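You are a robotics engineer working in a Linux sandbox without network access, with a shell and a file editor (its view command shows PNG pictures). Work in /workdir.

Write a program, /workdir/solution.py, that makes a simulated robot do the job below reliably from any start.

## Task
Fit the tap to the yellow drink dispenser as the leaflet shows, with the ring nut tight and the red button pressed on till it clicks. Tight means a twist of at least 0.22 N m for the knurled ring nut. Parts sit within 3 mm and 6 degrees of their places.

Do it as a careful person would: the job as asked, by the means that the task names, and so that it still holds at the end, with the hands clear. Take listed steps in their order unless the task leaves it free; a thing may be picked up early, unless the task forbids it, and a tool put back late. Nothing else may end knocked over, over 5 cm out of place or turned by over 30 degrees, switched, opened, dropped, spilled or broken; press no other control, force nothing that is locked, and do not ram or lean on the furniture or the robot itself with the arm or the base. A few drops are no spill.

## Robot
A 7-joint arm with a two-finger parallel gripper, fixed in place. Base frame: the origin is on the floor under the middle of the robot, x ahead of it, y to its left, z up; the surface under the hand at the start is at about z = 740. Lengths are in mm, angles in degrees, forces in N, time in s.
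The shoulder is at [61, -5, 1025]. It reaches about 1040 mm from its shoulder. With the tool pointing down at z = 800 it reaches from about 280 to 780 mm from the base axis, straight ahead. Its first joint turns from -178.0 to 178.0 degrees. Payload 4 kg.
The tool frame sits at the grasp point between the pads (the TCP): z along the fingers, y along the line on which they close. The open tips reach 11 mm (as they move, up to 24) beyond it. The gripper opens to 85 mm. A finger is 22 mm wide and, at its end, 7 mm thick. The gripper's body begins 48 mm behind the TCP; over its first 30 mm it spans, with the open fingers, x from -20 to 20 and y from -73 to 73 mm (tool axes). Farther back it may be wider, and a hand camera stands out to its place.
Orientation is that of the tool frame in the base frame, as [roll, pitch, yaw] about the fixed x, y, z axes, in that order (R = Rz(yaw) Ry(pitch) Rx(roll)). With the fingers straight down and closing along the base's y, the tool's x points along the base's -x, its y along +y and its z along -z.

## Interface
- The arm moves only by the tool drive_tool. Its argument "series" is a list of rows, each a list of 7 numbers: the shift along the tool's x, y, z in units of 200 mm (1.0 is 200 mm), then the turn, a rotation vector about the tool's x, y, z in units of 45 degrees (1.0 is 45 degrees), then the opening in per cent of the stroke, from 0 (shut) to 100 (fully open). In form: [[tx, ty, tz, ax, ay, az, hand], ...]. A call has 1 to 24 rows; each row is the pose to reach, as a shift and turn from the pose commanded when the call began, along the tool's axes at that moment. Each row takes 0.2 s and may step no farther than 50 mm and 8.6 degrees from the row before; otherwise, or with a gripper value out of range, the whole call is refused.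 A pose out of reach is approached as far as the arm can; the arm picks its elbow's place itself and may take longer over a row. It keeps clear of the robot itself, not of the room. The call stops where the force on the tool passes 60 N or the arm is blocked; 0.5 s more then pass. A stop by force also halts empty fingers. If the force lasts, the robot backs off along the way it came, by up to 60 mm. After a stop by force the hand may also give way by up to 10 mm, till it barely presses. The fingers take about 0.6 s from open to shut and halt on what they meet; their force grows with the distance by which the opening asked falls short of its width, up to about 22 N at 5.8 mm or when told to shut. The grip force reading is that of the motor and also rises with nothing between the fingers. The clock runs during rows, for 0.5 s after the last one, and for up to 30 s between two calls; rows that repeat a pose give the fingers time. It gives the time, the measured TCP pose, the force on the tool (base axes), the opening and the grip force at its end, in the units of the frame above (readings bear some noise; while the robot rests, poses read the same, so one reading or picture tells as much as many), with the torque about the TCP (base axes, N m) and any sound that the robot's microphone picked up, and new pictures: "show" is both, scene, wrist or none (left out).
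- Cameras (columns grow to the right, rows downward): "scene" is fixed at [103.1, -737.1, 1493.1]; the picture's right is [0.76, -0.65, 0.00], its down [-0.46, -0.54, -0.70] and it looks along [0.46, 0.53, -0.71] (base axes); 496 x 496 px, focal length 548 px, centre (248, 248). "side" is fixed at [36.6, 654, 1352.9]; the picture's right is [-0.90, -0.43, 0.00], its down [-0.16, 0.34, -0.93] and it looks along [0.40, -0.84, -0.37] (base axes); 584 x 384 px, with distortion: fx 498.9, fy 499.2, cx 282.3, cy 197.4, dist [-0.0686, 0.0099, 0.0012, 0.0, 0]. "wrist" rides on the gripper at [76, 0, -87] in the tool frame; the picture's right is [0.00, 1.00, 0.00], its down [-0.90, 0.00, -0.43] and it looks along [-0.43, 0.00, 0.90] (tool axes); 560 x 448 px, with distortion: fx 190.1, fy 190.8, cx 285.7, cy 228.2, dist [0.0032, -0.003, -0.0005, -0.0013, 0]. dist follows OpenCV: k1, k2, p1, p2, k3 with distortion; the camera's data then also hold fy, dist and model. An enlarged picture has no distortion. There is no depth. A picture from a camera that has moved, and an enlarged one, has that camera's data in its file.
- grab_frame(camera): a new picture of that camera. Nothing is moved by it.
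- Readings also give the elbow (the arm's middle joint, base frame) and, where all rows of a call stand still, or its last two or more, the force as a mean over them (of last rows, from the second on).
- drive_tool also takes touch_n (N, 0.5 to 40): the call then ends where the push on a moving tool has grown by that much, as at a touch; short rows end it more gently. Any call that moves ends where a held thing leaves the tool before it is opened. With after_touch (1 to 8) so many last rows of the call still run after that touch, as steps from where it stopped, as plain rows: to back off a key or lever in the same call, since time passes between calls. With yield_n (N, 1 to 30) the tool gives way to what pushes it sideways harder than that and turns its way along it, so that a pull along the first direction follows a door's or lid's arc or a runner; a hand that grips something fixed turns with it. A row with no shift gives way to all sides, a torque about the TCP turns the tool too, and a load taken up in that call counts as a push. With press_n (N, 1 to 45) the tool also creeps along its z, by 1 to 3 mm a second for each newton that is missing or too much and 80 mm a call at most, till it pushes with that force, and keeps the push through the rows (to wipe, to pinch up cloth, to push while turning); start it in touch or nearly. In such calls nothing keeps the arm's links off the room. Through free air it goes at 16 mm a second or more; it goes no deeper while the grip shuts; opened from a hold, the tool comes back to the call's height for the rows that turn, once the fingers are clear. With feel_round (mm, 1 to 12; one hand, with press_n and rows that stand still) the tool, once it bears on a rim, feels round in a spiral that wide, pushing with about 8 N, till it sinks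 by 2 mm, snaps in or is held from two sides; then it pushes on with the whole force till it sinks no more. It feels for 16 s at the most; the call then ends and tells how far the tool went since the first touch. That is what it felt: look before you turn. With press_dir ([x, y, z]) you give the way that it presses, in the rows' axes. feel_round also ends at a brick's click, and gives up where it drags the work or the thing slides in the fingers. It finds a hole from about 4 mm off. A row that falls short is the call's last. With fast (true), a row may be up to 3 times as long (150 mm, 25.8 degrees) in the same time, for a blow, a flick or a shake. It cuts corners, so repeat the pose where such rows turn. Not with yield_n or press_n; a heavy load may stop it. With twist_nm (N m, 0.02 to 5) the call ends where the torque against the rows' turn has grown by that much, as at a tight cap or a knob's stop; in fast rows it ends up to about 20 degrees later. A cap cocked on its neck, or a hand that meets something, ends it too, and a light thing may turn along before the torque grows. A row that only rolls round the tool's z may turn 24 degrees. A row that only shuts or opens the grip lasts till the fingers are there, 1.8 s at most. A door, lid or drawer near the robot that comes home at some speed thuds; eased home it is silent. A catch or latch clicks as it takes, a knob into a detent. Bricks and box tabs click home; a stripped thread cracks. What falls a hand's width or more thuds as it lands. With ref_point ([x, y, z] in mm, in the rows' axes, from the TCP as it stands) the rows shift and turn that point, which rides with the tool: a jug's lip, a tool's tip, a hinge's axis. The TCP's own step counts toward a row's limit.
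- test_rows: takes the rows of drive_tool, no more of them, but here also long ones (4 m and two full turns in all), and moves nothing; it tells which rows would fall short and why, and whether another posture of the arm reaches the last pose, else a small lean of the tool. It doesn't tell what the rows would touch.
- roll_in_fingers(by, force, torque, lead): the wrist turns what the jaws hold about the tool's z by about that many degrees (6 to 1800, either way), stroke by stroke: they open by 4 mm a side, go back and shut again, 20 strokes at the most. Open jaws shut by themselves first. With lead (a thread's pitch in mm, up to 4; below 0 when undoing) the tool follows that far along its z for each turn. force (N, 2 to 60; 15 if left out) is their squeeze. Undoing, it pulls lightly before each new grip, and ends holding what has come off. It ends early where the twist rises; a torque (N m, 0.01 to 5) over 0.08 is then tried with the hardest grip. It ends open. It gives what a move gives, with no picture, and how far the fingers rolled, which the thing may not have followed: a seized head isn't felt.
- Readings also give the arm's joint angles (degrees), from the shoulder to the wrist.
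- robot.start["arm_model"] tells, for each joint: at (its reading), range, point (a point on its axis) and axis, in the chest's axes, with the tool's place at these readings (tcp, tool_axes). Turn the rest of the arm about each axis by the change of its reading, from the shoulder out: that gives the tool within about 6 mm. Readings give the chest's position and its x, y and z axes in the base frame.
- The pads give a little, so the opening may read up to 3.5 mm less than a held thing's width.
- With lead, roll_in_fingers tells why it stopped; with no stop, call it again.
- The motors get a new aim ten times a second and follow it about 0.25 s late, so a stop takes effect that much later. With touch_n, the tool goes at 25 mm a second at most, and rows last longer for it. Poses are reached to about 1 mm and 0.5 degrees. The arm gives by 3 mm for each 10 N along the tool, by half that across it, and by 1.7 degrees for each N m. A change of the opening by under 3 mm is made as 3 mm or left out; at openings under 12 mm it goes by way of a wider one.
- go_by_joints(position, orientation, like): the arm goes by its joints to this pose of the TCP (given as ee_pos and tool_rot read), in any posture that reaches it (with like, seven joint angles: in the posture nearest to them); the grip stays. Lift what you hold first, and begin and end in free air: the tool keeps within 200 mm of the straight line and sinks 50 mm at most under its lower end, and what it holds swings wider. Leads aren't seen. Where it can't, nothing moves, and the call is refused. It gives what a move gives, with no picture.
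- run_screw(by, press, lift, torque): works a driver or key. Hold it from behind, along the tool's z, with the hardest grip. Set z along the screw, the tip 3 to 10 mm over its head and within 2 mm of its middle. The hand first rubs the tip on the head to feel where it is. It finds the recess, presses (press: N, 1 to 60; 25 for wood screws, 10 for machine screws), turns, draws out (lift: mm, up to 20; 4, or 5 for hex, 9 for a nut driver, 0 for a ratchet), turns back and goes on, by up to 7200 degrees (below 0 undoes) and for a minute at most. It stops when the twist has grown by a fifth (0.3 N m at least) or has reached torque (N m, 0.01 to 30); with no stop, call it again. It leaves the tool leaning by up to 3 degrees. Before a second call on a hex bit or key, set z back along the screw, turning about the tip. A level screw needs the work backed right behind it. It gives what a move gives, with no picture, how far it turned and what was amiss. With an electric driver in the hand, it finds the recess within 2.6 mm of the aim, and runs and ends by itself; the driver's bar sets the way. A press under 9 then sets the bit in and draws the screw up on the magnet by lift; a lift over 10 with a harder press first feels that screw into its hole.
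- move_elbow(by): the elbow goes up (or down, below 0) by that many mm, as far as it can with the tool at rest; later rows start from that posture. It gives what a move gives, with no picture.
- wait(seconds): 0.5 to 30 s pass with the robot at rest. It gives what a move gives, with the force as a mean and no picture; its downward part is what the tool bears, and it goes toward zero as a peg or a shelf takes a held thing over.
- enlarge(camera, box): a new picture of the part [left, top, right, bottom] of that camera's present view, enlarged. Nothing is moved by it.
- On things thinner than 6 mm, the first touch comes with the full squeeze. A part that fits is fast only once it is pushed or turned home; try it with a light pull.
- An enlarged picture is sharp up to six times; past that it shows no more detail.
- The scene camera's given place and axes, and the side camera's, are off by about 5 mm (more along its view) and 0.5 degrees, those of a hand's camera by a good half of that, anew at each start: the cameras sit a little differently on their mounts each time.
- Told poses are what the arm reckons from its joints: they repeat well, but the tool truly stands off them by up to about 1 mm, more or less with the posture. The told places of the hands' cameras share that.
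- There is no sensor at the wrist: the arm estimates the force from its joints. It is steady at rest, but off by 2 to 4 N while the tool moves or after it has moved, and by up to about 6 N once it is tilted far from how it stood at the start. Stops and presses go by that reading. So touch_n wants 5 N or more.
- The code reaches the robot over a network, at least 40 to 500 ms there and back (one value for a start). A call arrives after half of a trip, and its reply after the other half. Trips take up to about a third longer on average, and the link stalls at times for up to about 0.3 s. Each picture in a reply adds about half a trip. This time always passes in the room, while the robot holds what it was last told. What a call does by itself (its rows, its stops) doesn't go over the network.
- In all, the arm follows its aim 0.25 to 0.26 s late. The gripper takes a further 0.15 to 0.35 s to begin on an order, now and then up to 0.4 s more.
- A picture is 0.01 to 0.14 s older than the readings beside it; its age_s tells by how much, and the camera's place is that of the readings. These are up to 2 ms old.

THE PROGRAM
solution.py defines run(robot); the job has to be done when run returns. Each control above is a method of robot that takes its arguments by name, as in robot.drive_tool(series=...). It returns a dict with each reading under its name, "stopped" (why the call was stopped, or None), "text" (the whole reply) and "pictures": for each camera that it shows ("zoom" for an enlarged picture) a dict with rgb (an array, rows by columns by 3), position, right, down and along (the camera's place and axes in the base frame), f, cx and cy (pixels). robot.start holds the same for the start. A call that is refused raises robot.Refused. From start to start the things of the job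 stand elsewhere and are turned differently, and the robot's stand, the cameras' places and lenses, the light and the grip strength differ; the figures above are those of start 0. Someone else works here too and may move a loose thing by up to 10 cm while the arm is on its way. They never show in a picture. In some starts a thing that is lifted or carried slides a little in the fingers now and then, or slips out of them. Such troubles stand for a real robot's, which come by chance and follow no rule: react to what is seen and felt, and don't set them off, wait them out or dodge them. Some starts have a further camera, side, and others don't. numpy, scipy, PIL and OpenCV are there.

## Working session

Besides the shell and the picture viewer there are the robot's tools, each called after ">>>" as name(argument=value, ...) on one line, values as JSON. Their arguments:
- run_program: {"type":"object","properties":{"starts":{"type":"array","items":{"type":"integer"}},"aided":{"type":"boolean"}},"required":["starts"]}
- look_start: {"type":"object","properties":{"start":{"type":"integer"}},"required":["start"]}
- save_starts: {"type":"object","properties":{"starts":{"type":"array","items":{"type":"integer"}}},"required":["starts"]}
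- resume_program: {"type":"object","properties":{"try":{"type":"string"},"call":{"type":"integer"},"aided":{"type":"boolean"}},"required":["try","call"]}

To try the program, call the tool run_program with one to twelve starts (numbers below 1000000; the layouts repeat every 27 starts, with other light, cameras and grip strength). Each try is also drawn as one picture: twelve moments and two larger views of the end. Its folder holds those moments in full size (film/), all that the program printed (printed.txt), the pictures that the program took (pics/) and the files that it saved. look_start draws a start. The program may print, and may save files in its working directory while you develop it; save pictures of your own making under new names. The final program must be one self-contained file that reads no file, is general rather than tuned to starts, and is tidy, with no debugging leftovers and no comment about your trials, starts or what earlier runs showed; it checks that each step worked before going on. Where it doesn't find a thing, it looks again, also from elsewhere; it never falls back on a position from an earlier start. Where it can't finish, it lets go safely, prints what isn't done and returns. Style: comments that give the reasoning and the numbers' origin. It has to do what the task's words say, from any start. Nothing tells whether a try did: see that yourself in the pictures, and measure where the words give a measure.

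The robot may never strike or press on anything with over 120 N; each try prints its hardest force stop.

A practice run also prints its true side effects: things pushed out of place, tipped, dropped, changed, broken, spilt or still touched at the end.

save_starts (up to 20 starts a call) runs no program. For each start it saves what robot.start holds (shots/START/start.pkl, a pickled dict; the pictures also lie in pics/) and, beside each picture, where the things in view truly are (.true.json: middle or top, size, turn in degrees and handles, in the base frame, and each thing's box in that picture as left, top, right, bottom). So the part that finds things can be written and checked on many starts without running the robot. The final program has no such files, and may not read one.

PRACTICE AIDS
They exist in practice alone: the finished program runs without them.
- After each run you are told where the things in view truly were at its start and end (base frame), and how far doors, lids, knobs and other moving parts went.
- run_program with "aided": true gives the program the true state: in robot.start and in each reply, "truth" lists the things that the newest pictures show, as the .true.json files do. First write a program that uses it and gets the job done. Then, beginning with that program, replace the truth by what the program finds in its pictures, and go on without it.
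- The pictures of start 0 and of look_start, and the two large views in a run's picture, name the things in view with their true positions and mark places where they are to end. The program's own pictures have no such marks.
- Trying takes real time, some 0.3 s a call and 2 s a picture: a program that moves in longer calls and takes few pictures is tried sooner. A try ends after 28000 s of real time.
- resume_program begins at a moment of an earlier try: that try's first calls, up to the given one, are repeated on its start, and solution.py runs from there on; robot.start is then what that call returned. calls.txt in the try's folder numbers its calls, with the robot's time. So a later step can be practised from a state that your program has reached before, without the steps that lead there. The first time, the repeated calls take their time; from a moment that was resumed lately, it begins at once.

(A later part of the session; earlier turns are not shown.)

```bash
cd /workdir && cat src/40_arm.py src/50_bench.py
```

```text
# ---------------------------------------------------------------------------------------------------- the arm

def tip(opening):
    """How far the fingertips reach beyond the TCP. They swing on an arc; measured by touching the table."""
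    return np.interp(opening, (15, 27, 36, 50, 65, 85), (23.9, 23.5, 22.7, 20.3, 17.7, 11))


def hand_boxes(opening):
    """The hand as boxes [low corner, high corner] in the tool frame: pads, links and palm, then wrist and camera."""
    y, z = opening / 2, tip(opening)
    finger = np.array([[(-11, y, z - 38), (11, y + 7.5, z)], [(-15, y, -50), (15, y + 32, z - 36)]])
    body = [[(-20, -73, -90), (20, 73, -48)], [(-46, -46, -320), (46, 46, -68)], [(40, -28, -125), (104, 28, -66)]]
    return np.concatenate([finger, np.sort(finger * [1, -1, 1], axis=1), body])


def corners(box):
    return np.array([(x, y, z) for x in box[:, 0] for y in box[:, 1] for z in box[:, 2]])


def box_skin(box):
    """Points about 8 mm apart on a box's faces."""
    points = np.stack(np.meshgrid(*(np.linspace(a, b, int((b - a) / 8) + 2) for a, b in box.T)), -1).reshape(-1, 3)
    return points[np.any((points == box[0]) | (points == box[1]), axis=1)]


def clearance(pose, opening, points):
    """How far the hand stays from these points; below 0 if it would meet them."""
    local = (points - pose[0]) @ pose[1]
    gaps = np.array([np.maximum(low - local, local - high) for low, high in hand_boxes(opening)])
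    return (np.linalg.norm(np.maximum(gaps, 0), axis=2) + np.minimum(gaps.max(2), 0)).min(initial=100)


def pointing_down(yaw):
    """The tool's axes with the fingers straight down and the camera on the side of this heading."""
    return turn(Z * yaw) @ np.diag([1.0, -1, -1])


class Arm:
    """The arm with its hand and hand camera."""
    CAMERA = np.array([76.0, 0, -87])  # the camera's told place in the tool frame
    WRIST = 309.5  # from the TCP back to the wrist's bend, by the arm's model
    REACH = 724  # the wrist gets 735 from the shoulder; the rest keeps the elbow bent
    TWIST = 158  # the last joint ends at 175, and close to that the tool drifts off its line

    def __init__(self, robot):
        self.robot, start = robot, robot.start
        self.shoulder = np.array(start['chest position']) + np.array(start['arm_model']['point'][0]) * [1, 1, 0]
        self.drift = np.zeros(3)  # the camera's told place is steadier than the TCP's, so it corrects that
        self.mount = np.zeros(6)
        self.opening, self.clicked = 85, False
        self.read(start)
        self.aim = self.pose
        self.lens = View(start['pictures']['wrist'])
        self.camera_axes = self.pose[1].T @ self.lens.axes

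    def read(self, reply):
        self.reply = reply
        self.pose = (np.array(reply['ee_pos']) + self.drift,
                     Rotation.from_euler('xyz', reply['tool_rot'], degrees=True).as_matrix())
        self.width = reply['gripper_width']
        self.clicked |= any(line.startswith('heard') and ('snap' in line or 'click' in line)
                            for line in reply['text'].splitlines())

    def polar(self, pose):
        """A pose as the arm meets it: azimuth, radius, height, the last joint's twist, and two angles of lean."""
        away = pose[0] - self.shoulder
        axes = turn(-Z * heading(away)) @ pose[1]
        lean = swing(-Z, axes[:, 2])
        return np.array([heading(away), np.hypot(*away[:2]), pose[0][2], heading(turn(-lean) @ axes[:, 0]), *lean[:2]])

    def reaches(self, pose):
        return np.linalg.norm(pose[0] - self.WRIST * pose[1][:, 2] - self.shoulder) <= self.REACH

    def suits(self, pose):
        return self.reaches(pose) and abs(self.polar(pose)[3]) <= self.TWIST

    def from_polar(self, azimuth, radius, z, twist, sideways=0, inward=0):
        """The pose with these figures. If it is out of reach the fingers lean outward, which draws the wrist in."""
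        place = self.shoulder * [1, 1, 0] + radius * level(azimuth) + Z * z
        for extra in np.arange(0, 40, 0.5):
            pose = place, turn(Z * azimuth) @ turn([sideways, inward - extra, 0]) @ pointing_down(twist)
            if self.reaches(pose):
                break
        return pose

    def leg(self, start, goal, step):
        """Poses from start to goal, round the base and never through the last joint's end."""
        a, b = self.polar(start), self.polar(goal)
        count = 1
        while True:
            path = [start] + [self.from_polar(*(a + (b - a) * k / count)) for k in range(1, count + 1)]
            # A row may turn by 8.6 degrees at most.
            excess = max(max(np.linalg.norm(q[0] - p[0]) / step, np.linalg.norm(turn_from(p[1], q[1])) / 8.3)
                         for p, q in zip(path, path[1:]))
            if excess <= 1:
                return path[1:]
            count = int(np.ceil(count * excess))

    def move(self, *goals, step=45, **options):
        """Go through these poses. False if something stopped the tool on the way."""
        path = [self.aim]
        for goal in goals:
            path += self.leg(path[-1], goal, step)
        path = path[1:] + path[-1:]  # a last row at rest lets the arm catch up
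        for first in range(0, len(path), 20):  # 20 rows stay under half a turn
            poses = path[first:first + 20]
            place, axes = self.aim
            rows = [[*(p - place) @ axes / 200, *turn_from(axes, a) @ axes / 45, self.opening / 0.85] for p, a in poses]
            self.read(self.robot.drive_tool(series=np.array(rows).tolist(), **options))
            if self.reply['stopped'] or 'out of reach' in self.reply['text']:
                self.aim = self.pose
                return False
            self.aim = poses[-1]
        return True

    def shift(self, vector, **options):
        return self.move((self.aim[0] + vector, self.aim[1]), **options)

    def settle(self, goal):
        """The joints stick by about half a millimetre, so go on until the readings agree."""
        for _ in range(4):
            if not self.move(goal):
                break
            # What the robot aims at isn't told, so part of each miss is put down to that.
            miss, tilt = self.pose[0] - goal[0], turn_from(goal[1], self.pose[1])
            self.aim = goal[0] + 0.5 * miss, turn(0.5 * tilt) @ goal[1]
            if np.linalg.norm(miss[:2]) < 0.4 and abs(miss[2]) < 0.8:
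                break

    def feel(self, goal, force=6, step=3):
        """Go gently toward a pose. True if the tool met something on the way."""
        return not self.move(goal, step=step, touch_n=force)

    def travel(self, goal, height):
        """Up to this height, across, and down to the goal. False if something stopped the tool."""
        ends = [(np.array([*p[:2], max(p[2], height)]), axes) for p, axes in (self.aim, goal)]
        return self.move(*ends, goal)

    def grip(self, opening):
        self.opening = opening
        self.read(self.robot.drive_tool(series=[[0, 0, 0, 0, 0, 0, opening / 0.85]] * 2))

    def unfold(self, goal):
        """Go to a pose with the elbow up and the forearm untwisted, so that the last joint reads the twist."""
        self.shift(Z * max(0, goal[0][2] - self.aim[0][2]))
        azimuth, _, _, twist = self.polar(goal)[:4]
        try:
            self.read(self.robot.go_by_joints(
                position=goal[0].tolist(), like=[azimuth, 15, 0, 80, 0, 85, twist],
                orientation=Rotation.from_matrix(goal[1]).as_euler('xyz', degrees=True).tolist()))
            self.aim = self.pose
        except self.robot.Refused:
            self.move(goal)

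    def look(self, point, span, blockers=()):
        """An enlarged view round a point, span mm wide there. Things behind the blockers are left out."""
        place, axes = self.pose
        lens = self.lens
        lens.eye, lens.axes = place + axes @ self.CAMERA, axes @ self.camera_axes
        half = np.clip(span * lens.scale(point) / lens.size[0], 1 / 6, 1) * lens.size / 2
        middle = np.clip(lens.project(point), half, lens.size - half)
        box = np.round(np.r_[middle - half, middle + half]).astype(int).tolist()
        picture = self.robot.enlarge(camera='wrist', box=box)['pictures']['zoom']
        change = picture['position'] - lens.eye
        self.drift = self.drift + change
        self.pose, self.aim = (place + change, axes), (self.aim[0] + change, self.aim[1])
        fingers = [placed(self.pose, corners(box)) for box in hand_boxes(self.width)[:5]]
        return View(picture, self.mount, fingers + list(blockers))

    def above(self, point, z, twist=0, back=40):
        """A pose at the height z for a look at this point, which lies back mm ahead of the TCP, on the camera's side."""
        axes = pointing_down(heading(point - self.shoulder) + twist)
        azimuth, radius, _, twist = self.polar((point - back * axes[:, 0], axes))[:4]
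        # Nearer than 300 the arm meets itself; farther than 640 the hand would come over the leaflet.
        return self.from_polar(azimuth, np.clip(radius, 300, 640), z, twist)


# ---------------------------------------------------------------------------------------------------- the bench

def yellowness(view):
    """About 0.42 on the dispenser's band, under 0.3 on wood and near 0.1 on white."""
    r, g, b = np.moveaxis(cv2.GaussianBlur(view.rgb, (0, 0), 1.2), 2, 0)
    return (g - b) / (r + 15) * (r > g)


def yellow_middle(view, z):
    """The middle of the yellow band, taken to be at the height z, or None."""
    yellow = yellowness(view)
    points = view.at_height(np.argwhere(yellow > max(0.3, 0.75 * np.percentile(yellow, 99.7)))[:, ::-1], z)
    if len(points) < 100:
        return None
    # The leaflet's drawings are yellow too, but small.
    middle = np.median(points, axis=0)
    points = points[np.linalg.norm(points - middle, axis=1) < 140]
    return points.mean(0) if len(points) > 1500 * view.scale(middle) ** 2 else None


def band_side(view, top):
    """How much yellower the band is than the white round a stub at top, and the dispenser's axes that show it."""
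    band = np.array([(x, y, DECK) for x in range(BAND[0] + 5, BAND[1], 4) for y in (-52, -46, -40, 40, 46, 52)])
    white = np.array([(x, y, DECK) for x in range(BAND[1] + 2, 44, 4) for y in range(-52, 53, 8)])
    yellow = yellowness(view)
    poses = [(top, turn(Z * yaw)) for yaw in range(0, 360, 2)]
    contrast = [view.sample(yellow, placed(p, band)).mean() - view.sample(yellow, placed(p, white)).mean() for p in poses]
    return max(contrast), poses[np.argmax(contrast)][1]


class Bench:
    """What is known of the table: the dispenser, the parts on it, and the loose things."""

    def __init__(self, arm):
        self.arm = arm
        self.top = 740 - FLOOR  # the stub's height; a guess until it has been touched
        self.stub = None  # the pose of its top, with x toward the ribs
        self.fitted = {}  # the height, from that top, of each part that is on
        self.loose = {}  # the pose of each thing on the table
        self.white = np.ones(3)  # what the hand camera makes of white

    @property
    def safe(self):
        """A height at which the hand passes over the tap with the stem, the longest part, hanging from it."""
        return self.top + 88

    def fitted_solids(self):
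        return [solid.moved(height) for part, height in self.fitted.items() for solid in part.shape.solids]

    def find_dispenser(self):
        """Find the yellow band, first with the scene camera and else from above, then the stub next to it."""
        arm = self.arm
        seen = yellow_middle(View(arm.robot.grab_frame(camera='scene')['pictures']['scene']), self.top - 80)
        spots = [arm.shoulder * [1, 1, 0] + 520 * level(azimuth) for azimuth in (-45, 0, 45, -90, 90)]
        for spot in ([] if seen is None else [seen]) + spots:
            spot[2] = self.top + DECK
            arm.unfold(arm.above(spot, self.top + 180))
            band = yellow_middle(arm.look(spot, 900), spot[2])
            if band is None:
                continue
            arm.move(arm.above(band, self.top + 180))
            view = arm.look(band, 440)
            found = []
            tap = Shape(*STUB.solids, *(s for s in self.fitted_solids() if not s.place[:2].any() and s.axes[2, 2] == 1))
            for score, place in sweep(view, tap, np.eye(3), self.top, band, 160, count=8):
                contrast, axes = band_side(view, place)
                found.append((score + 2 * contrast, place, axes))
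            for _, place, axes in sorted(found, key=lambda f: -f[0])[:2]:
                self.stub = place, axes
                if self.measure_stub(arm.look(place, 130), within=10):
                    return
        raise Trouble('the dispenser is not to be seen')

    def measure_stub(self, view, within=6):
        """Bring the stub's pose up to date from this view. False if it isn't near where it was."""
        place, axes = self.stub
        tap = Shape(*STUB.solids, *self.fitted_solids())
        # The fitted parts help to find the stub, but they have play on it, so the stub alone is measured.
        bare = tap if STEM_PART in self.fitted else Shape(*STUB.solids, hidden_by=self.fitted_solids())
        found = sweep(view, tap, axes, self.top, place, within, count=1)
        if not found:
            return False
        score, (place, _) = fit([view], bare, (found[0][1], axes), (X, Y), blurs=(0.3, 0.13))
        if score < 0.4:
            return False
        # The band's edge is square to the ribs and much longer than they are, so it tells the heading best.
        edge = np.array([(BAND[1], y, DECK) for y in np.arange(-46, 47)])
        edge = edge[view.sees(placed((place, axes), edge))]
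        outline, blur = (edge, np.tile(Y, (len(edge), 1))), max(0.7, 0.4 * view.scale(place))
        turned = [(place, turn(Z * angle) @ axes) for angle in np.arange(-25, 25, 0.25)]
        best = max(turned, key=lambda pose: view.agreement(outline, pose, blur, sharp=True))
        self.stub = best if view.agreement(outline, best, blur) > 0.4 else (place, axes)
        return True

    def calibrate(self):
        """Find how the hand camera truly sits: from every side it must show the stub in one and the same place.

        False if it doesn't, as when the dispenser is moved meanwhile."""
        arm = self.arm
        azimuth = heading(self.stub[0] - arm.shoulder)
        arm.opening = 60
        arm.move((self.stub[0] + Z * 45, pointing_down(azimuth)))
        if not self.measure_stub(arm.look(self.stub[0] - Z * 15, 110), within=10):
            return False
        # Pictures can't tell a low camera from a high stub, so the shut fingers feel its height.
        arm.grip(0)
        touched = arm.feel((self.stub[0] + Z * 10, arm.aim[1]))
        top = arm.pose[0][2] - tip(0)
        arm.move((self.stub[0] + Z * 42, arm.aim[1]))
        arm.grip(60)
        if not touched:
            return False
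        self.top = self.stub[0][2] = top
        views = []
        # Twist of the hand, and the stub's place from the TCP: where parts are held, where the stub is
        # measured later, and far off, which tells a turn of the camera from a shift.
        for twist, ahead, below in ((0, 0, 42), (120, 0, 42), (60, 62, 48), (0, 40, 170), (-60, 62, 48), (-120, 0, 42)):
            axes = pointing_down(azimuth + twist)
            arm.move((self.stub[0] - axes @ (ahead, 0, below), axes))
            views.append(arm.look(self.stub[0] - Z * 15, 90))
        tap = Shape(*STUB.solids)
        for within in (10, 2, 1):
            sights = []
            for view in views:
                for _, place in sweep(view, tap, self.stub[1], self.top, self.stub[0], within, count=1):
                    score, pose = fit([view], tap, (place, self.stub[1]), (X, Y), blurs=(0.3, 0.13))
                    sights += [(view, view.project(pose[0]))] * (score > 0.35)
            if len(sights) < 4:
                return False

            def misses(unknowns):
                top = np.array([*unknowns[6:], self.top])
                for view in views:
                    view.remount(unknowns[:6])
                # Sights agree to about 0.15 mm; the mount is told to about 3 mm and 0.3 degrees.
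                return np.concatenate([(view.project(top) - pixel) / view.scale(top) / 0.15 for view, pixel in sights]
                                      + [unknowns[:3] / 3, unknowns[3:6] / 0.3])

            best = least_squares(misses, np.r_[arm.mount, self.stub[0][:2]], loss='soft_l1', f_scale=2).x
            worst = np.abs(misses(best)).max()
            self.stub = np.array([*best[6:], self.top]), self.stub[1]
        if len(sights) < 5 or worst > 6:
            return False
        arm.mount = best[:6]
        deck = np.array([(x, y, DECK) for x in range(-24, 40, 4) for y in (-36, -30, 30, 36)])
        colours = np.vstack([view.sample(view.rgb, placed(self.stub, deck)) for view in views])
        colours = colours[colours.max(1) <= min(245, np.median(colours.max(1)))]  # glare has no colour
        self.white = np.median(colours / colours[:, 1:2], axis=0) if len(colours) else self.white
        return True

    def tap_points(self):
        return placed(self.stub, Shape(*STUB.solids, *self.fitted_solids()).points)

    def obstacles(self, floor, but=None):
        """Points on all that is known to stand higher than floor."""
        points = np.vstack([placed(self.stub, box_skin(box)) for box in DISPENSER] + [self.tap_points()[::4]]
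                           + [placed(pose, part.shape.points[::4]) for part, pose in self.loose.items() if part is not but])
        return points[points[:, 2] > floor]

    def look_down(self, point, span):
        """A view of the table, without what the dispenser and its tap hide."""
        return self.arm.look(point, span, [placed(self.stub, corners(box)) for box in DISPENSER] + [self.tap_points()])

    def tint(self, colour, view):
        """The name of a colour. The exposure changes from view to view, so darkness is judged within the view."""
        r, g, b = colour / self.white
        if r > 1.6 * g:
            return 'red'
        if b > 1.45 * r:
            return 'blue'
        if g < 0.55 * np.median(view.rgb[..., 1][view.free > 0]):
            return 'black'
        return 'wood' if r > 1.25 * b else 'plain'

    def spot(self, view, part, near=None, within=np.inf):
        """The pose of a part that stands on the table or the board in this view, or None."""
        levels = self.top + FLOOR + np.array([0, BOARD])
        found = []
        for score, place in sweep(view, part.core, np.eye(3), levels.mean(), near, within, count=4):
            pose = place, np.eye(3)
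            if score < 0.4 or self.tint(part.core.colour(pose, view), view) not in part.tints:
                continue
            turns = []
            if part.core is not part.shape:
                poses = [(place, turn(Z * yaw)) for yaw in range(0, 360, 5)]
                blur = 0.8 * view.scale(place)
                pose = max(poses, key=lambda p: view.agreement(part.shape.outline(p, view, 2.5), p, blur))
                turns = [Z * 2]
            if view.sees(placed(pose, part.shape.points)).mean() < 0.85:
                continue
            ray = place + part.core.middle - view.eye
            found += [fit([view], part.shape, (place + ray * (z - place[2]) / ray[2], pose[1]), (X, Y), turns)
                      for z in levels]
        score, pose = max(found, key=lambda f: f[0], default=(0, None))
        return pose if score > 0.55 else None

    def take_stock(self, view):
        """Note the loose things that this view shows, and forget those that have gone from it."""
        for part in (*PARTS, HOLDER_PART):
            if part in self.fitted:
                continue
            pose = self.spot(view, part)
            if pose:
                self.loose[part] = pose
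            elif part in self.loose and view.sees(placed(self.loose[part], part.shape.points)).all():
                del self.loose[part]

    def look_over(self, point):
        """Take stock round this point. The view is aslant, since from straight above the lamp glares on the parts
        and the stem is a mere disc, and it is from the side away from the dispenser, which would hide things."""
        arm = self.arm
        side = np.sign(wrap(heading(point - arm.shoulder) - heading(placed(self.stub, -85 * X) - arm.shoulder))) or 1
        arm.opening = 85
        arm.travel(arm.above(point, self.safe + 12, 90 * side, back=-70), self.safe)
        self.take_stock(self.look_down(point, 340))

    def survey(self, wanted, near):
        """Look over the table, outward from a point, until these parts have been seen."""
        arm = self.arm
        azimuth = heading(self.stub[0] - arm.shoulder)
        spots = [arm.shoulder * [1, 1, 0] + radius * level(azimuth + np.degrees(along / radius)) + Z * (self.top + FLOOR)
                 for radius in (450, 680) for along in range(-570, 571, 190)]
        while spots and any(part not in self.loose for part in wanted):
            middle = np.mean([near] + [pose[0] for pose in self.loose.values()], axis=0)
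            self.look_over(spots.pop(np.argmin([np.linalg.norm(spot - middle) for spot in spots])))
```

```bash
cd /workdir && cat src/60_job.py; cat dev/debug.py; cat dev/lg.py; cat tools/build.sh; ls runs
```

```text
# ---------------------------------------------------------------------------------------------------- the job

class Job:
    HOVER = 55  # the fingertips stay this far over their goal for the last look; the stem stands 48 high at most

    def __init__(self, robot):
        self.arm = Arm(robot)
        self.bench = Bench(self.arm)
        self.held = None  # the pose, in the tool frame, of the part in the fingers

    def get_ready(self):
        for _ in range(4):
            self.bench.find_dispenser()
            if self.bench.calibrate():
                return self.bench.survey(PARTS, self.bench.stub[0])
        raise Trouble('the stub cannot be measured')

    # Taking a part

    def grasp_pose(self, part, pose, yaw, lean):
        """The tool's pose that holds a standing part, leaning about the line on which the fingers close."""
        axes = pointing_down(yaw) @ turn(Y * lean)
        hold = max(part.hold, 1.2 + 11 * abs(np.sin(np.radians(lean))))  # a leaning finger's corner is lower
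        return pose[0] + Z * hold - axes[:, 2] * tip(part.width), axes

    def choose_grasp(self, part, pose, extra=()):
        """The (yaw, lean) that keeps best clear of the neighbours and from which the part can also be fitted."""
        arm = self.arm
        points = np.vstack([self.bench.obstacles(pose[0][2] + 2, but=part), *extra])
        points = points[np.linalg.norm((points - pose[0])[:, :2], axis=1) < 220]
        if part is SPOUT_PART:  # across the nozzle, give or take 24 degrees
            nozzle = heading(pose[1][:, 0])
            yaws = [(nozzle + side + off, abs(off) / 4) for side in (0, 180) for off in range(-24, 25, 8)]
        else:
            yaws = [(yaw, 0) for yaw in range(0, 360, 10)]
        options = []
        for yaw, cost in yaws:
            for lean in (0, 4, -4, 8, -8, 12, -12, 16, -16, 22, -22):
                grasp = self.grasp_pose(part, pose, yaw, lean)
                if not arm.suits(grasp) or not arm.reaches(raised(grasp, 20)):
                    continue
                gap = clearance(grasp, part.width + 12, points)
                if gap > 0.5:
                    # The leaflet stands beyond the parts, so the camera is best kept to one side.
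                    outward = abs(abs(arm.polar(grasp)[3]) - 90)
                    options.append((cost + abs(lean) + outward / 30 - 3 * min(gap, 10), yaw, lean, grasp))
        for _, yaw, lean, grasp in sorted(options, key=lambda option: option[0]):
            if self.placement(part, joined(inverse(grasp), pose)):
                return yaw, lean
        raise Trouble(f'the hand cannot get at the {part.name}')

    def board_points(self, view, pose):
        """Points on the board near a part that stands on the table, where a fingertip must not come down."""
        bench = self.bench
        z = bench.top + FLOOR + BOARD
        grid = np.array([(pose[0][0] + x, pose[0][1] + y, z) for x in range(-45, 46, 3) for y in range(-45, 46, 3)])
        grid = grid[view.sees(grid) & (z > pose[0][2] + 2)]
        r, g, b = (view.sample(cv2.blur(view.rgb, (5, 5)), grid) / bench.white).T
        return grid[(r > 1.3 * b) & (r < 1.6 * g)]

    def pick(self, part):
        """Take a part from the table. False if it has to be looked for or tried again."""
        arm, bench = self.arm, self.bench
        pose = bench.loose[part]
        way = self.choose_grasp(part, pose)
        for _ in range(3):
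            hover = raised(self.grasp_pose(part, pose, *way), self.HOVER)
            arm.opening = part.width + 12
            if np.linalg.norm(hover[0] - arm.aim[0]) > 12 or np.linalg.norm(turn_from(hover[1], arm.aim[1])) > 8:
                arm.travel((hover[0] * [1, 1, 0] + Z * bench.safe, hover[1]), bench.safe)
            if arm.feel(hover, force=9, step=8):
                return False
            # Things may have been moved while the hand was on its way: look round, then closely at the part.
            around = bench.look_down(pose[0], 260)
            bench.take_stock(around)
            seen = bench.spot(bench.look_down(placed(pose, part.shape.middle), 100), part, pose[0], 15)
            if not seen:
                return False
            pose = bench.loose[part] = seen
            before, way = way, self.choose_grasp(part, pose, [self.board_points(around, pose)])
            if abs(wrap(way[0] - before[0])) < 5 and way[1] == before[1]:
                break
        else:
            way = before
        grasp = self.grasp_pose(part, pose, *way)
        arm.settle(raised(grasp, part.shape.points[:, 2].max() - part.hold + 2))
        if arm.feel(grasp) and arm.pose[0][2] > grasp[0][2] + 2:
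            arm.shift(Z * 30)
            return False
        for _ in range(6):  # rubber that gives can make the fingers halt early
            arm.grip(part.squeeze)
            if not arm.reply['stopped']:
                break
        self.held = joined(inverse(arm.pose), pose)
        self.held[0][1] = 0  # the fingers centre it
        del bench.loose[part]
        arm.shift(Z * 15, step=8)
        self.rise()
        return self.inspect(part)

    def rise(self):
        arm = self.arm
        for _ in range(3):
            if arm.aim[0][2] > self.bench.safe - 1 or arm.shift(Z * (self.bench.safe - arm.aim[0][2])):
                break

    def inspect(self, part):
        """Measure how the part sits in the fingers. False if it isn't there."""
        arm = self.arm
        found = []
        if abs(arm.width - part.width) < 7:
            view = arm.look(placed(joined(arm.pose, self.held), part.shape.middle), 90)
            place, axes = joined(arm.pose, self.held)
            across = arm.pose[1][:, 1]
            squash = np.eye(3) + np.outer(across, across) * (min(arm.width / part.width, 1) - 1 if part.squeeze else 0)
            # The pads let it slide along them and pitch between them; a spout can also roll like a wheel.
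            turns = [across * 4] + [axes[:, 2] * 2] * (part.core is not part.shape)
            for pitch in (0, 15, -15, 30, -30):
                pitched = squash @ turn(across * pitch) @ axes
                for _, start in sweep(view, part.shape, pitched, place[2], place, 8 if pitch == 0 else 20, count=1):
                    score, pose = fit([view], part.shape, (start, pitched), free_shifts(view, start), turns)
                    found.append((score, (pose[0], np.linalg.solve(squash, pose[1]))))
                if found and found[-1][0] > 0.6:
                    break
        score, pose = max(found, key=lambda f: f[0], default=(0, None))
        self.held = joined(inverse(arm.pose), pose) if score > 0.45 else None
        return self.held is not None

    # Fitting a part

    def placement(self, part, held, near=0):
        """The tool's pose that seats a part held in this way, with the twist nearest to near, or None."""
        arm, (top, axes) = self.arm, self.bench.stub
        ribs = np.vstack([placed((top, axes), box_skin(box)) for box in DISPENSER[2:]])
        # Only the spout has a way round.
        poses = [joined((top + Z * part.seat, turn(Z * spin) @ axes), inverse(held))
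                 for spin in ([0] if part is SPOUT_PART else range(0, 360, 10))]
        for pose in sorted(poses, key=lambda p: abs(arm.polar(p)[3] - near)):
            if (arm.suits(pose) and arm.reaches(raised(pose, self.entry(part) - part.seat + 5))
                    and clearance(pose, part.width + 8, ribs) > 1):
                return pose
        return None

    def entry(self, part):
        """The height from the stub's top at which a part's underside meets it, or the stem's head."""
        return 10 if part is BUTTON_PART else 0

    def place(self, part):
        """Bring the held part down on the stub till it rests. False if it is lost or won't go on."""
        arm, bench = self.arm, self.bench
        for _ in range(4):
            goal = self.placement(part, self.held)
            if not goal:
                return False
            lift = self.entry(part) - part.seat + 6
            # Stand off, so that the part doesn't hide the stub.
            aside = goal[0] + Z * (lift + 6) - 62 * unit(goal[1][:, 0] * [1, 1, 0]), goal[1]
            arrived = arm.travel(aside, bench.safe)
            if not self.inspect(part):
                return False
            if not arrived:
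                continue
            view = arm.look(bench.stub[0] - Z * 20, 130, [placed(joined(arm.pose, self.held), part.shape.points)])
            if not bench.measure_stub(view):
                self.rise()
                bench.find_dispenser()
                continue
            goal = self.placement(part, self.held, arm.polar(goal)[3])
            if not goal:
                return False
            arm.settle(raised(goal, lift))
            if not self.inspect(part):
                return False
            goal = self.placement(part, self.held, arm.polar(goal)[3])
            if not goal:
                return False
            arm.settle(raised(goal, lift - 3))
            arm.feel(raised(goal, -2))
            # The nut stops where its thread begins, 4 mm up, and the button 1 mm up.
            if arm.pose[0][2] < goal[0][2] + (6.5 if part is NUT_PART else 3):
                return True
            arm.move(raised(goal, lift), step=10)
        return False

    def let_go(self, part):
        self.arm.grip(part.width + 8)
        self.held = None

    def seated(self, part, height):
        """Back off and see whether the part is on the stub at this height.

        It has play there, which one view would take for height, so there is one from above and one aslant."""
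        arm, bench = self.arm, self.bench
        arm.move((arm.aim[0] * [1, 1, 0] + Z * (bench.top + 55), arm.aim[1]), step=15)
        arm.grip(70)
        views = [arm.look(bench.stub[0] - Z * 20, 130)]
        arm.shift(-70 * unit(arm.aim[1][:, 0] * [1, 1, 0]))
        views.append(arm.look(bench.stub[0] - Z * 20, 130))
        others = bench.fitted_solids() + list(STUB.solids)
        bench.fitted[part] = height
        if bench.measure_stub(views[1]):
            shape = Shape(*part.shape.solids, hidden_by=[solid.moved(-height) for solid in others])
            score, (place, _) = fit(views, shape, raised(bench.stub, height), (X, Y, Z * 2), blurs=(1.0, 0.5, 0.25))
            if score > 0.35 and np.linalg.norm(place - bench.stub[0] - Z * height) < 2.4:
                return True
        del bench.fitted[part]
        return False

    def tighten(self):
        """Screw the nut down, stroke by stroke. True once it has taken well over 0.22 N m."""
        arm, bench = self.arm, self.bench
        for stroke in range(8):
            azimuth = heading(bench.stub[0] - arm.shoulder)
            arm.opening = 48
            arm.move((bench.stub[0] + Z * 3.5, pointing_down(azimuth + 145)))
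            bench.measure_stub(arm.look(bench.stub[0] - Z * 20, 130))
            arm.settle((bench.stub[0] + Z * 3.5, pointing_down(azimuth + 145)))
            arm.grip(0)
            middle = bench.stub[0] - Z * 2.5
            twist, torques, strained = 145, [0], 0
            arm.move((middle, pointing_down(azimuth + twist)))
            while twist > -145:
                step = 4 if max(torques[-1], np.mean(torques[-3:])) > 0.17 else 16
                twist -= step
                arm.move((middle, pointing_down(azimuth + twist)))
                torques.append(arm.reply['ft_torque'][2])
                strained = strained + step if np.mean(torques[-4:]) > 0.22 else 0
                if np.mean(torques[-4:]) > 0.38 or strained > 32:
                    arm.move((middle + Z * 5, pointing_down(azimuth + twist + 1)))
                    arm.grip(48)
                    return True
            arm.shift(Z * 5)
            arm.grip(48)
        return False

    def press_button(self):
        arm = self.arm
        arm.clicked = False
        arm.feel(raised(arm.aim, -16), force=13, step=1.5)
        arm.move(raised(arm.pose, 0))

    def fit_part(self, part):
        arm, bench = self.arm, self.bench
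        last = bench.stub[0]
        for _ in range(6):
            if part not in bench.loose:
                bench.survey([part], last)
                if part not in bench.loose:
                    raise Trouble(f'the {part.name} is not to be seen')
            last = bench.loose[part][0]
            if not self.pick(part):
                self.rise()
                bench.loose.pop(part, None)
                bench.look_over(last)
                continue
            if not self.place(part):
                raise Trouble('place failed')
            if part is BUTTON_PART:
                self.press_button()
            self.let_go(part)
            if part is NUT_PART:
                self.seated(part, -21)
                bench.fitted[part] = -23
                self.tighten()
                del bench.fitted[part]
            if self.seated(part, part.seat):
                return
            raise Trouble('not seated')
        raise Trouble(f'the {part.name} will not go on')


def run(robot):
    job = Job(robot)
    job.get_ready()
    for part in PARTS:
        job.fit_part(part)
    job.rise()
    print('done', job.arm.clicked)


# ---- development wrapper (not part of the final program)
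import pickle as _pk, time as _time, traceback as _tb
from PIL import Image as _Im
np.set_printoptions(suppress=True, precision=2, linewidth=200)
import builtins as _bi
_F = open('trace.txt', 'w')
def print(*a): _bi.print(*a, file=_F); _F.flush()
_TINT = []; _LOG = []; _ERR = []; _SHEET = []
def _name(shape):
    for n in ('SEAL', 'SPOUT', 'NUT', 'STEM', 'BUTTON', 'HOLDER'):
        if shape.solids[0] is globals()[n].solids[0]: return n.lower()
    return 'stub'
def _draw(view, shape, pose, text):
    s = view.scale(pose[0]); k = 3.2 / s
    c = view.project(pose[0] + pose[1] @ (shape.middle if _name(shape) != 'stub' else -Z * 15))
    M = np.array([[k, 0, 128 - k * c[0]], [0, k, 128 - k * c[1]]])
    im = cv2.warpAffine(view.rgb.astype(np.uint8), M, (256, 256), flags=cv2.INTER_CUBIC)
    P, _ = shape.outline(pose, view, 3.0)
    for u in np.round(view.project(placed(pose, P)) @ M[:, :2].T + M[:, 2]).astype(int):
        if 0 <= u[0] < 256 and 0 <= u[1] < 256: im[u[1], u[0]] = (0, 255, 0)
    cv2.putText(im, text, (2, 12), 0, .42, (255, 255, 0), 1)
    _SHEET.append(im)
_fit = fit
def fit(views, shape, pose, *a, **k):
    s, p = _fit(views, shape, pose, *a, **k)
    v = views[0]
    if _QUIET[0] <= 0:
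        _draw(v, shape, p, '%d %s %.2f z%.1f' % (getattr(v, 'n', -1), _name(shape), s, p[0][2]))
        print('    fit', getattr(v, 'n', -1), _name(shape), '%.2f' % s, p[0], 'tilt %.1f' % between(p[1][:, 2], Z), 'yaw %.1f' % heading(p[1][:, 0]))
    return s, p
_QUIET = [0]
_look = Arm.look
def _look2(self, point, span, blockers=()):
    v = _look(self, point, span, blockers); v.n = len(_LOG)
    _LOG.append(dict(picture=self.robot.last_zoom, mount=self.mount.copy(), free=cv2.imencode('.png', v.free)[1], pose=self.pose, width=self.width, point=np.array(point), truth=self.robot.last_truth))
    return v
Arm.look = _look2
class _Robot:
    def __init__(s, r): s.r = r; s.start = r.start; s.Refused = r.Refused; s.calls = 0; s.last_truth = None
    def __getattr__(s, n):
        f = getattr(s.r, n)
        def g(**k):
            r = f(**k); s.calls += 1
            if n == 'enlarge':
                z = dict(r['pictures']['zoom']); z['rgb'] = cv2.imencode('.jpg', z['rgb'], [1, 97])[1]; s.last_zoom = z; s.last_truth = r.get('truth')
            elif 'ee_pos' in r:
                extra = [l[:110] for l in r['text'].split('\n') if l.split(':')[0] not in ('t', 'ee_pos', 'tool_rot', 'wrist_force', 'ft_torque', 'gripper_width', 'grasp_force', 'joint angles', 'elbow', 'chest position', 'chest axes', 'mean force') and not l.startswith('joints allow')]
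                print('      #%d' % s.calls, n[:5], len(k.get('series', [])), r['t'], r['ee_pos'], r['tool_rot'], 'F', r['wrist_force'], 'Tz', r['ft_torque'][2], 'w', r['gripper_width'], r['grasp_force'], 'j7', r['joint angles'][6], *extra)
            return r
        return g
def _trace(cls, *names):
    for n in names:
        def wrap_(f, n=n):
            def g(self, *a, **k):
                print('  >', n, *[x.name for x in a if isinstance(x, Part)], '#%d' % self.arm.robot.calls)
                q = n in ('calibrate',); _QUIET[0] += q
                try: r = f(self, *a, **k)
                finally: _QUIET[0] -= q
                if n in ('find_dispenser', 'calibrate', 'measure_stub'): print('  <', n, r, self.stub[0], '%.1f' % heading(self.stub[1][:, 0]), self.arm.mount if n == 'calibrate' else '')
                elif n == 'inspect': print('  <', n, r, *([self.held[0], 'axis', self.held[1][:, 2].round(3), 'x', self.held[1][:, 0]] if r else []))
                elif n == 'survey': print('  <', {p.name: q[0].round(1).tolist() for p, q in self.loose.items()})
                else: print('  <', n, r)
                return r
            return g
        if hasattr(cls, n): setattr(cls, n, wrap_(getattr(cls, n)))
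_trace(Bench, 'find_dispenser', 'calibrate', 'measure_stub', 'survey')
if 'Job' in globals(): _trace(Job, *[n for n in vars(Job) if not n.startswith('_') and callable(vars(Job)[n]) and n not in ('placement', 'entry', 'grasp_pose', 'board_points', 'rise')])
_tint = Bench.tint
def _tint2(self, colour, view):
    t = _tint(self, colour, view); _TINT.append((view.n, t, (colour / self.white).round())); return t; print('    tint', view.n, t, (colour / self.white).round(), np.median(view.rgb[..., 1][view.free > 0])); return t
Bench.tint = _tint2
_run = run
def run(robot):
    t = _time.time(); r = _Robot(robot)
    try: _run(r)
    except Exception as e: print(_tb.format_exc()); _ERR.append(repr(e))
    _pk.dump(_LOG, open('log.pkl', 'wb'))
    for i in range(0, len(_SHEET), 42):
        ims = _SHEET[i:i + 42]
        ims += [ims[0] * 0] * (-len(ims) % 7)
        _Im.fromarray(np.vstack([np.hstack(ims[j:j + 7]) for j in range(0, len(ims), 7)])).save('fits%d.jpg' % (i // 42), quality=90)
    _bi.print(*_ERR, 'END real %.0f s, %d calls, %d looks' % (_time.time() - t, r.calls, len(_LOG)))
import pickle,time,sys,glob
from PIL import Image
for f in sorted(glob.glob('/workdir/src/*.py')): exec(open(f).read())
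exec(open('/workdir/dev/t1.py').read().split("if __name__")[0].split("linewidth=200)")[1])
np.set_printoptions(suppress=True,precision=2,linewidth=200)
def load(run):
    L=pickle.load(open(f'/workdir/runs/{run}/log.pkl','rb')); V=[]
    for n,l in enumerate(L):
        p=dict(l['picture']); p['rgb']=cv2.imdecode(p['rgb'],1); v=View(p,l['mount']); v.free=cv2.imdecode(l['free'],0); v.n=n; v.l=l
        v.truth={t['name'].split()[-1]:t for t in (l['truth'] or [])}; V.append(v)
    return V
cd /workdir; cat src/*.py "$@" > solution.py; python -m py_compile solution.py && wc -l solution.py
001_start0
003_start0
004_start0
005_start0
006_start0
007_start0
008_start0
009_start0
010_start0
011_start0
012_start0
013_start0
013_start6
014_start0
015_start0
016_start0
016_start1
016_start4
016_start6
```

```bash
cd /workdir && cut -c1-230 runs/016_start1/trace.txt | tail -75
```

```text
    fit 29 seal 0.92 [ 243.07 -324.45  888.33] tilt 0.0 yaw 118.7
  < seated True
  < fit_part None
  > fit_part spout #101
  > pick spout #101
  > choose_grasp spout #101
  < choose_grasp (np.float64(38.66975771677309), 0)
      #102 drive 16 189.7 [136.5, -568.1, 1028.6] [-179.9, -0.2, 38.8] F [0.1, -1.1, -0.1] Tz 0.16 w 46.4 0.1 j7 112.1
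      #103 drive 20 196.9 [137.8, -568.0, 870.3] [-179.9, -0.2, 38.8] F [-0.5, -1.3, 0.0] Tz 0.03 w 46.4 0.0 j7 108.9
      #104 drive 6 199.5 [137.7, -567.7, 830.7] [-179.9, -0.2, 38.8] F [-0.3, -2.4, 0.0] Tz 0.01 w 46.4 0.0 j7 108.1
    fit 31 spout 0.74 [ 134.46 -569.9   741.07] tilt 0.0 yaw -132.1
    fit 31 spout 0.89 [ 137.6  -567.54  749.07] tilt 0.0 yaw -133.0
    fit 31 spout 0.40 [ 139.68 -565.69  741.07] tilt 0.0 yaw 147.2
    fit 31 spout 0.39 [ 142.12 -562.56  749.07] tilt 0.0 yaw 148.2
    fit 31 button 0.78 [ 165.01 -615.53  741.07] tilt 0.0 yaw 0.0
    fit 31 button 0.88 [ 166.45 -611.38  749.07] tilt 0.0 yaw 0.0
    fit 31 button 0.33 [ 162.45 -625.97  741.07] tilt 0.0 yaw 0.0
    fit 31 button 0.43 [ 163.11 -620.02  749.07] tilt 0.0 yaw 0.0
    fit 32 spout 0.46 [ 133.76 -571.21  741.07] tilt 0.0 yaw -133.4
    fit 32 spout 0.85 [ 137.57 -567.66  749.07] tilt 0.0 yaw -133.1
  > choose_grasp spout #106
  < choose_grasp (np.float64(-109.06578203289413), 0)
      #107 drive 20 208.9 [136.8, -568.4, 1027.6] [-179.7, 0.1, -84.7] F [-0.8, -2.2, 0.0] Tz 0.01 w 46.4 0.0 j7 -0.8
      #108 drive 5 210.8 [136.9, -568.5, 1027.5] [-179.5, 0.2, -108.9] F [-0.2, -1.5, 0.8] Tz 0.11 w 46.4 0.0 j7 -22.8
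      #109 drive 20 217.9 [137.5, -568.1, 869.5] [-179.6, 0.2, -108.8] F [-0.5, -1.9, -0.2] Tz -0.01 w 46.4 0.0 j7 -21.7
      #110 drive 6 220.6 [137.3, -568.1, 830.4] [-179.6, 0.2, -108.8] F [-0.4, -2.6, 1.0] Tz -0.02 w 46.4 0.1 j7 -21.8
    fit 33 spout 0.66 [ 138.63 -564.22  741.07] tilt 0.0 yaw -132.1
    fit 33 spout 0.86 [ 137.65 -567.97  749.07] tilt 0.0 yaw -132.7
    fit 33 button 0.70 [ 170.41 -609.49  741.07] tilt 0.0 yaw 0.0
    fit 33 button 0.84 [ 166.69 -611.54  749.07] tilt 0.0 yaw 0.0
    fit 34 spout 0.43 [ 139.21 -563.47  741.07] tilt 0.0 yaw 79.0
    fit 34 spout 0.84 [ 137.69 -567.73  749.07] tilt 0.0 yaw 83.2
  > choose_grasp spout #112
  < choose_grasp (np.float64(263.2450067608157), 0)
      #113 drive 9 226.7 [137.5, -568.2, 1028.0] [-179.7, 0.1, -96.9] F [-1.8, -2.1, -0.1] Tz 0.06 w 46.4 0.1 j7 -11.9
      #114 drive 20 233.8 [137.8, -568.1, 870.0] [-179.7, 0.1, -96.9] F [-1.1, -1.8, 0.2] Tz 0.14 w 46.4 0.0 j7 -11.5
      #115 drive 6 236.4 [137.9, -567.8, 830.7] [-179.7, 0.1, -96.9] F [-1.0, -1.5, 1.0] Tz 0.23 w 46.4 0.1 j7 -11.2
    fit 35 spout 0.67 [ 138.38 -563.71  741.07] tilt 0.0 yaw 135.0
    fit 35 spout 0.79 [ 137.76 -567.98  749.07] tilt 0.0 yaw 133.8
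    fit 35 button 0.69 [ 169.3  -609.95  741.07] tilt 0.0 yaw 0.0
    fit 35 button 0.88 [ 166.68 -611.65  749.07] tilt 0.0 yaw 0.0
    fit 35 button 0.45 [ 173.59 -610.54  741.07] tilt 0.0 yaw 0.0
    fit 35 button 0.40 [ 171.78 -613.01  749.07] tilt 0.0 yaw 0.0
    fit 36 spout 0.55 [ 138.79 -564.48  741.07] tilt 0.0 yaw -134.2
    fit 36 spout 0.94 [ 137.76 -567.98  749.07] tilt 0.0 yaw -132.4
  > choose_grasp spout #117
  < choose_grasp (np.float64(-108.38787776191819), 0)
      #118 drive 2 241.5 [138.0, -567.1, 792.4] [-179.7, 0.1, -96.9] F [-0.3, -1.0, 0.0] Tz -0.05 w 46.4 0.0 j7 -10.8
      #119 drive 2 242.7 [138.0, -567.7, 793.6] [-179.7, 0.1, -96.9] F [-0.5, -1.0, -0.1] Tz -0.06 w 46.4 0.0 j7 -10.8
      #120 drive 2 243.9 [138.0, -567.6, 793.7] [179.8, -0.1, -96.4] F [-0.6, -1.1, -0.2] Tz 0.0 w 46.4 0.0 j7 -10.8
      #121 drive 2 245.1 [137.7, -567.8, 793.7] [179.9, -0.1, -96.9] F [-0.5, -1.3, 0.1] Tz 0.01 w 46.4 0.1 j7 -11.2
      #122 drive 7 247.3 [137.7, -567.6, 776.5] [179.9, -0.1, -96.9] F [-0.4, -1.2, 0.4] Tz 0.06 w 46.4 0.0 j7 -11.0
      #123 drive 2 249.5 [137.7, -567.7, 776.8] [-179.7, 0.1, -96.8] F [-0.4, -1.2, -0.1] Tz 0.08 w 33.5 31.7 j7 -10.6
      #124 drive 3 250.8 [137.5, -567.7, 791.8] [-179.7, 0.1, -96.9] F [-0.1, -1.2, -0.1] Tz -0.05 w 33.5 31.7 j7 -10.7
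      #125 drive 7 253.0 [137.2, -568.9, 1029.0] [-179.7, 0.1, -96.9] F [-0.4, -2.0, 0.6] Tz -0.24 w 33.5 31.7 j7 -12.3
  > inspect spout #125
    fit 37 spout 0.85 [ 137.08 -568.72 1001.76] tilt 0.2 yaw -132.5
  < inspect True [ 0.53  0.21 27.47] axis [ 0.   -0.01 -1.  ] x [ 0.81  0.58 -0.  ]
  < pick True
  > place spout #126
  < place False
Traceback (most recent call last):
  File "solution.py", line 1122, in run
    try: _run(r)
         ~~~~^^^
  File "solution.py", line 1043, in run
    job.fit_part(part)
    ~~~~~~~~~~~~^^^^^^
  File "solution.py", line 1104, in g
    try: r = f(self, *a, **k)
             ~^^^^^^^^^^^^^^^
  File "solution.py", line 1024, in fit_part
    raise Trouble('place failed')
<run_path>.Trouble: place failed
```

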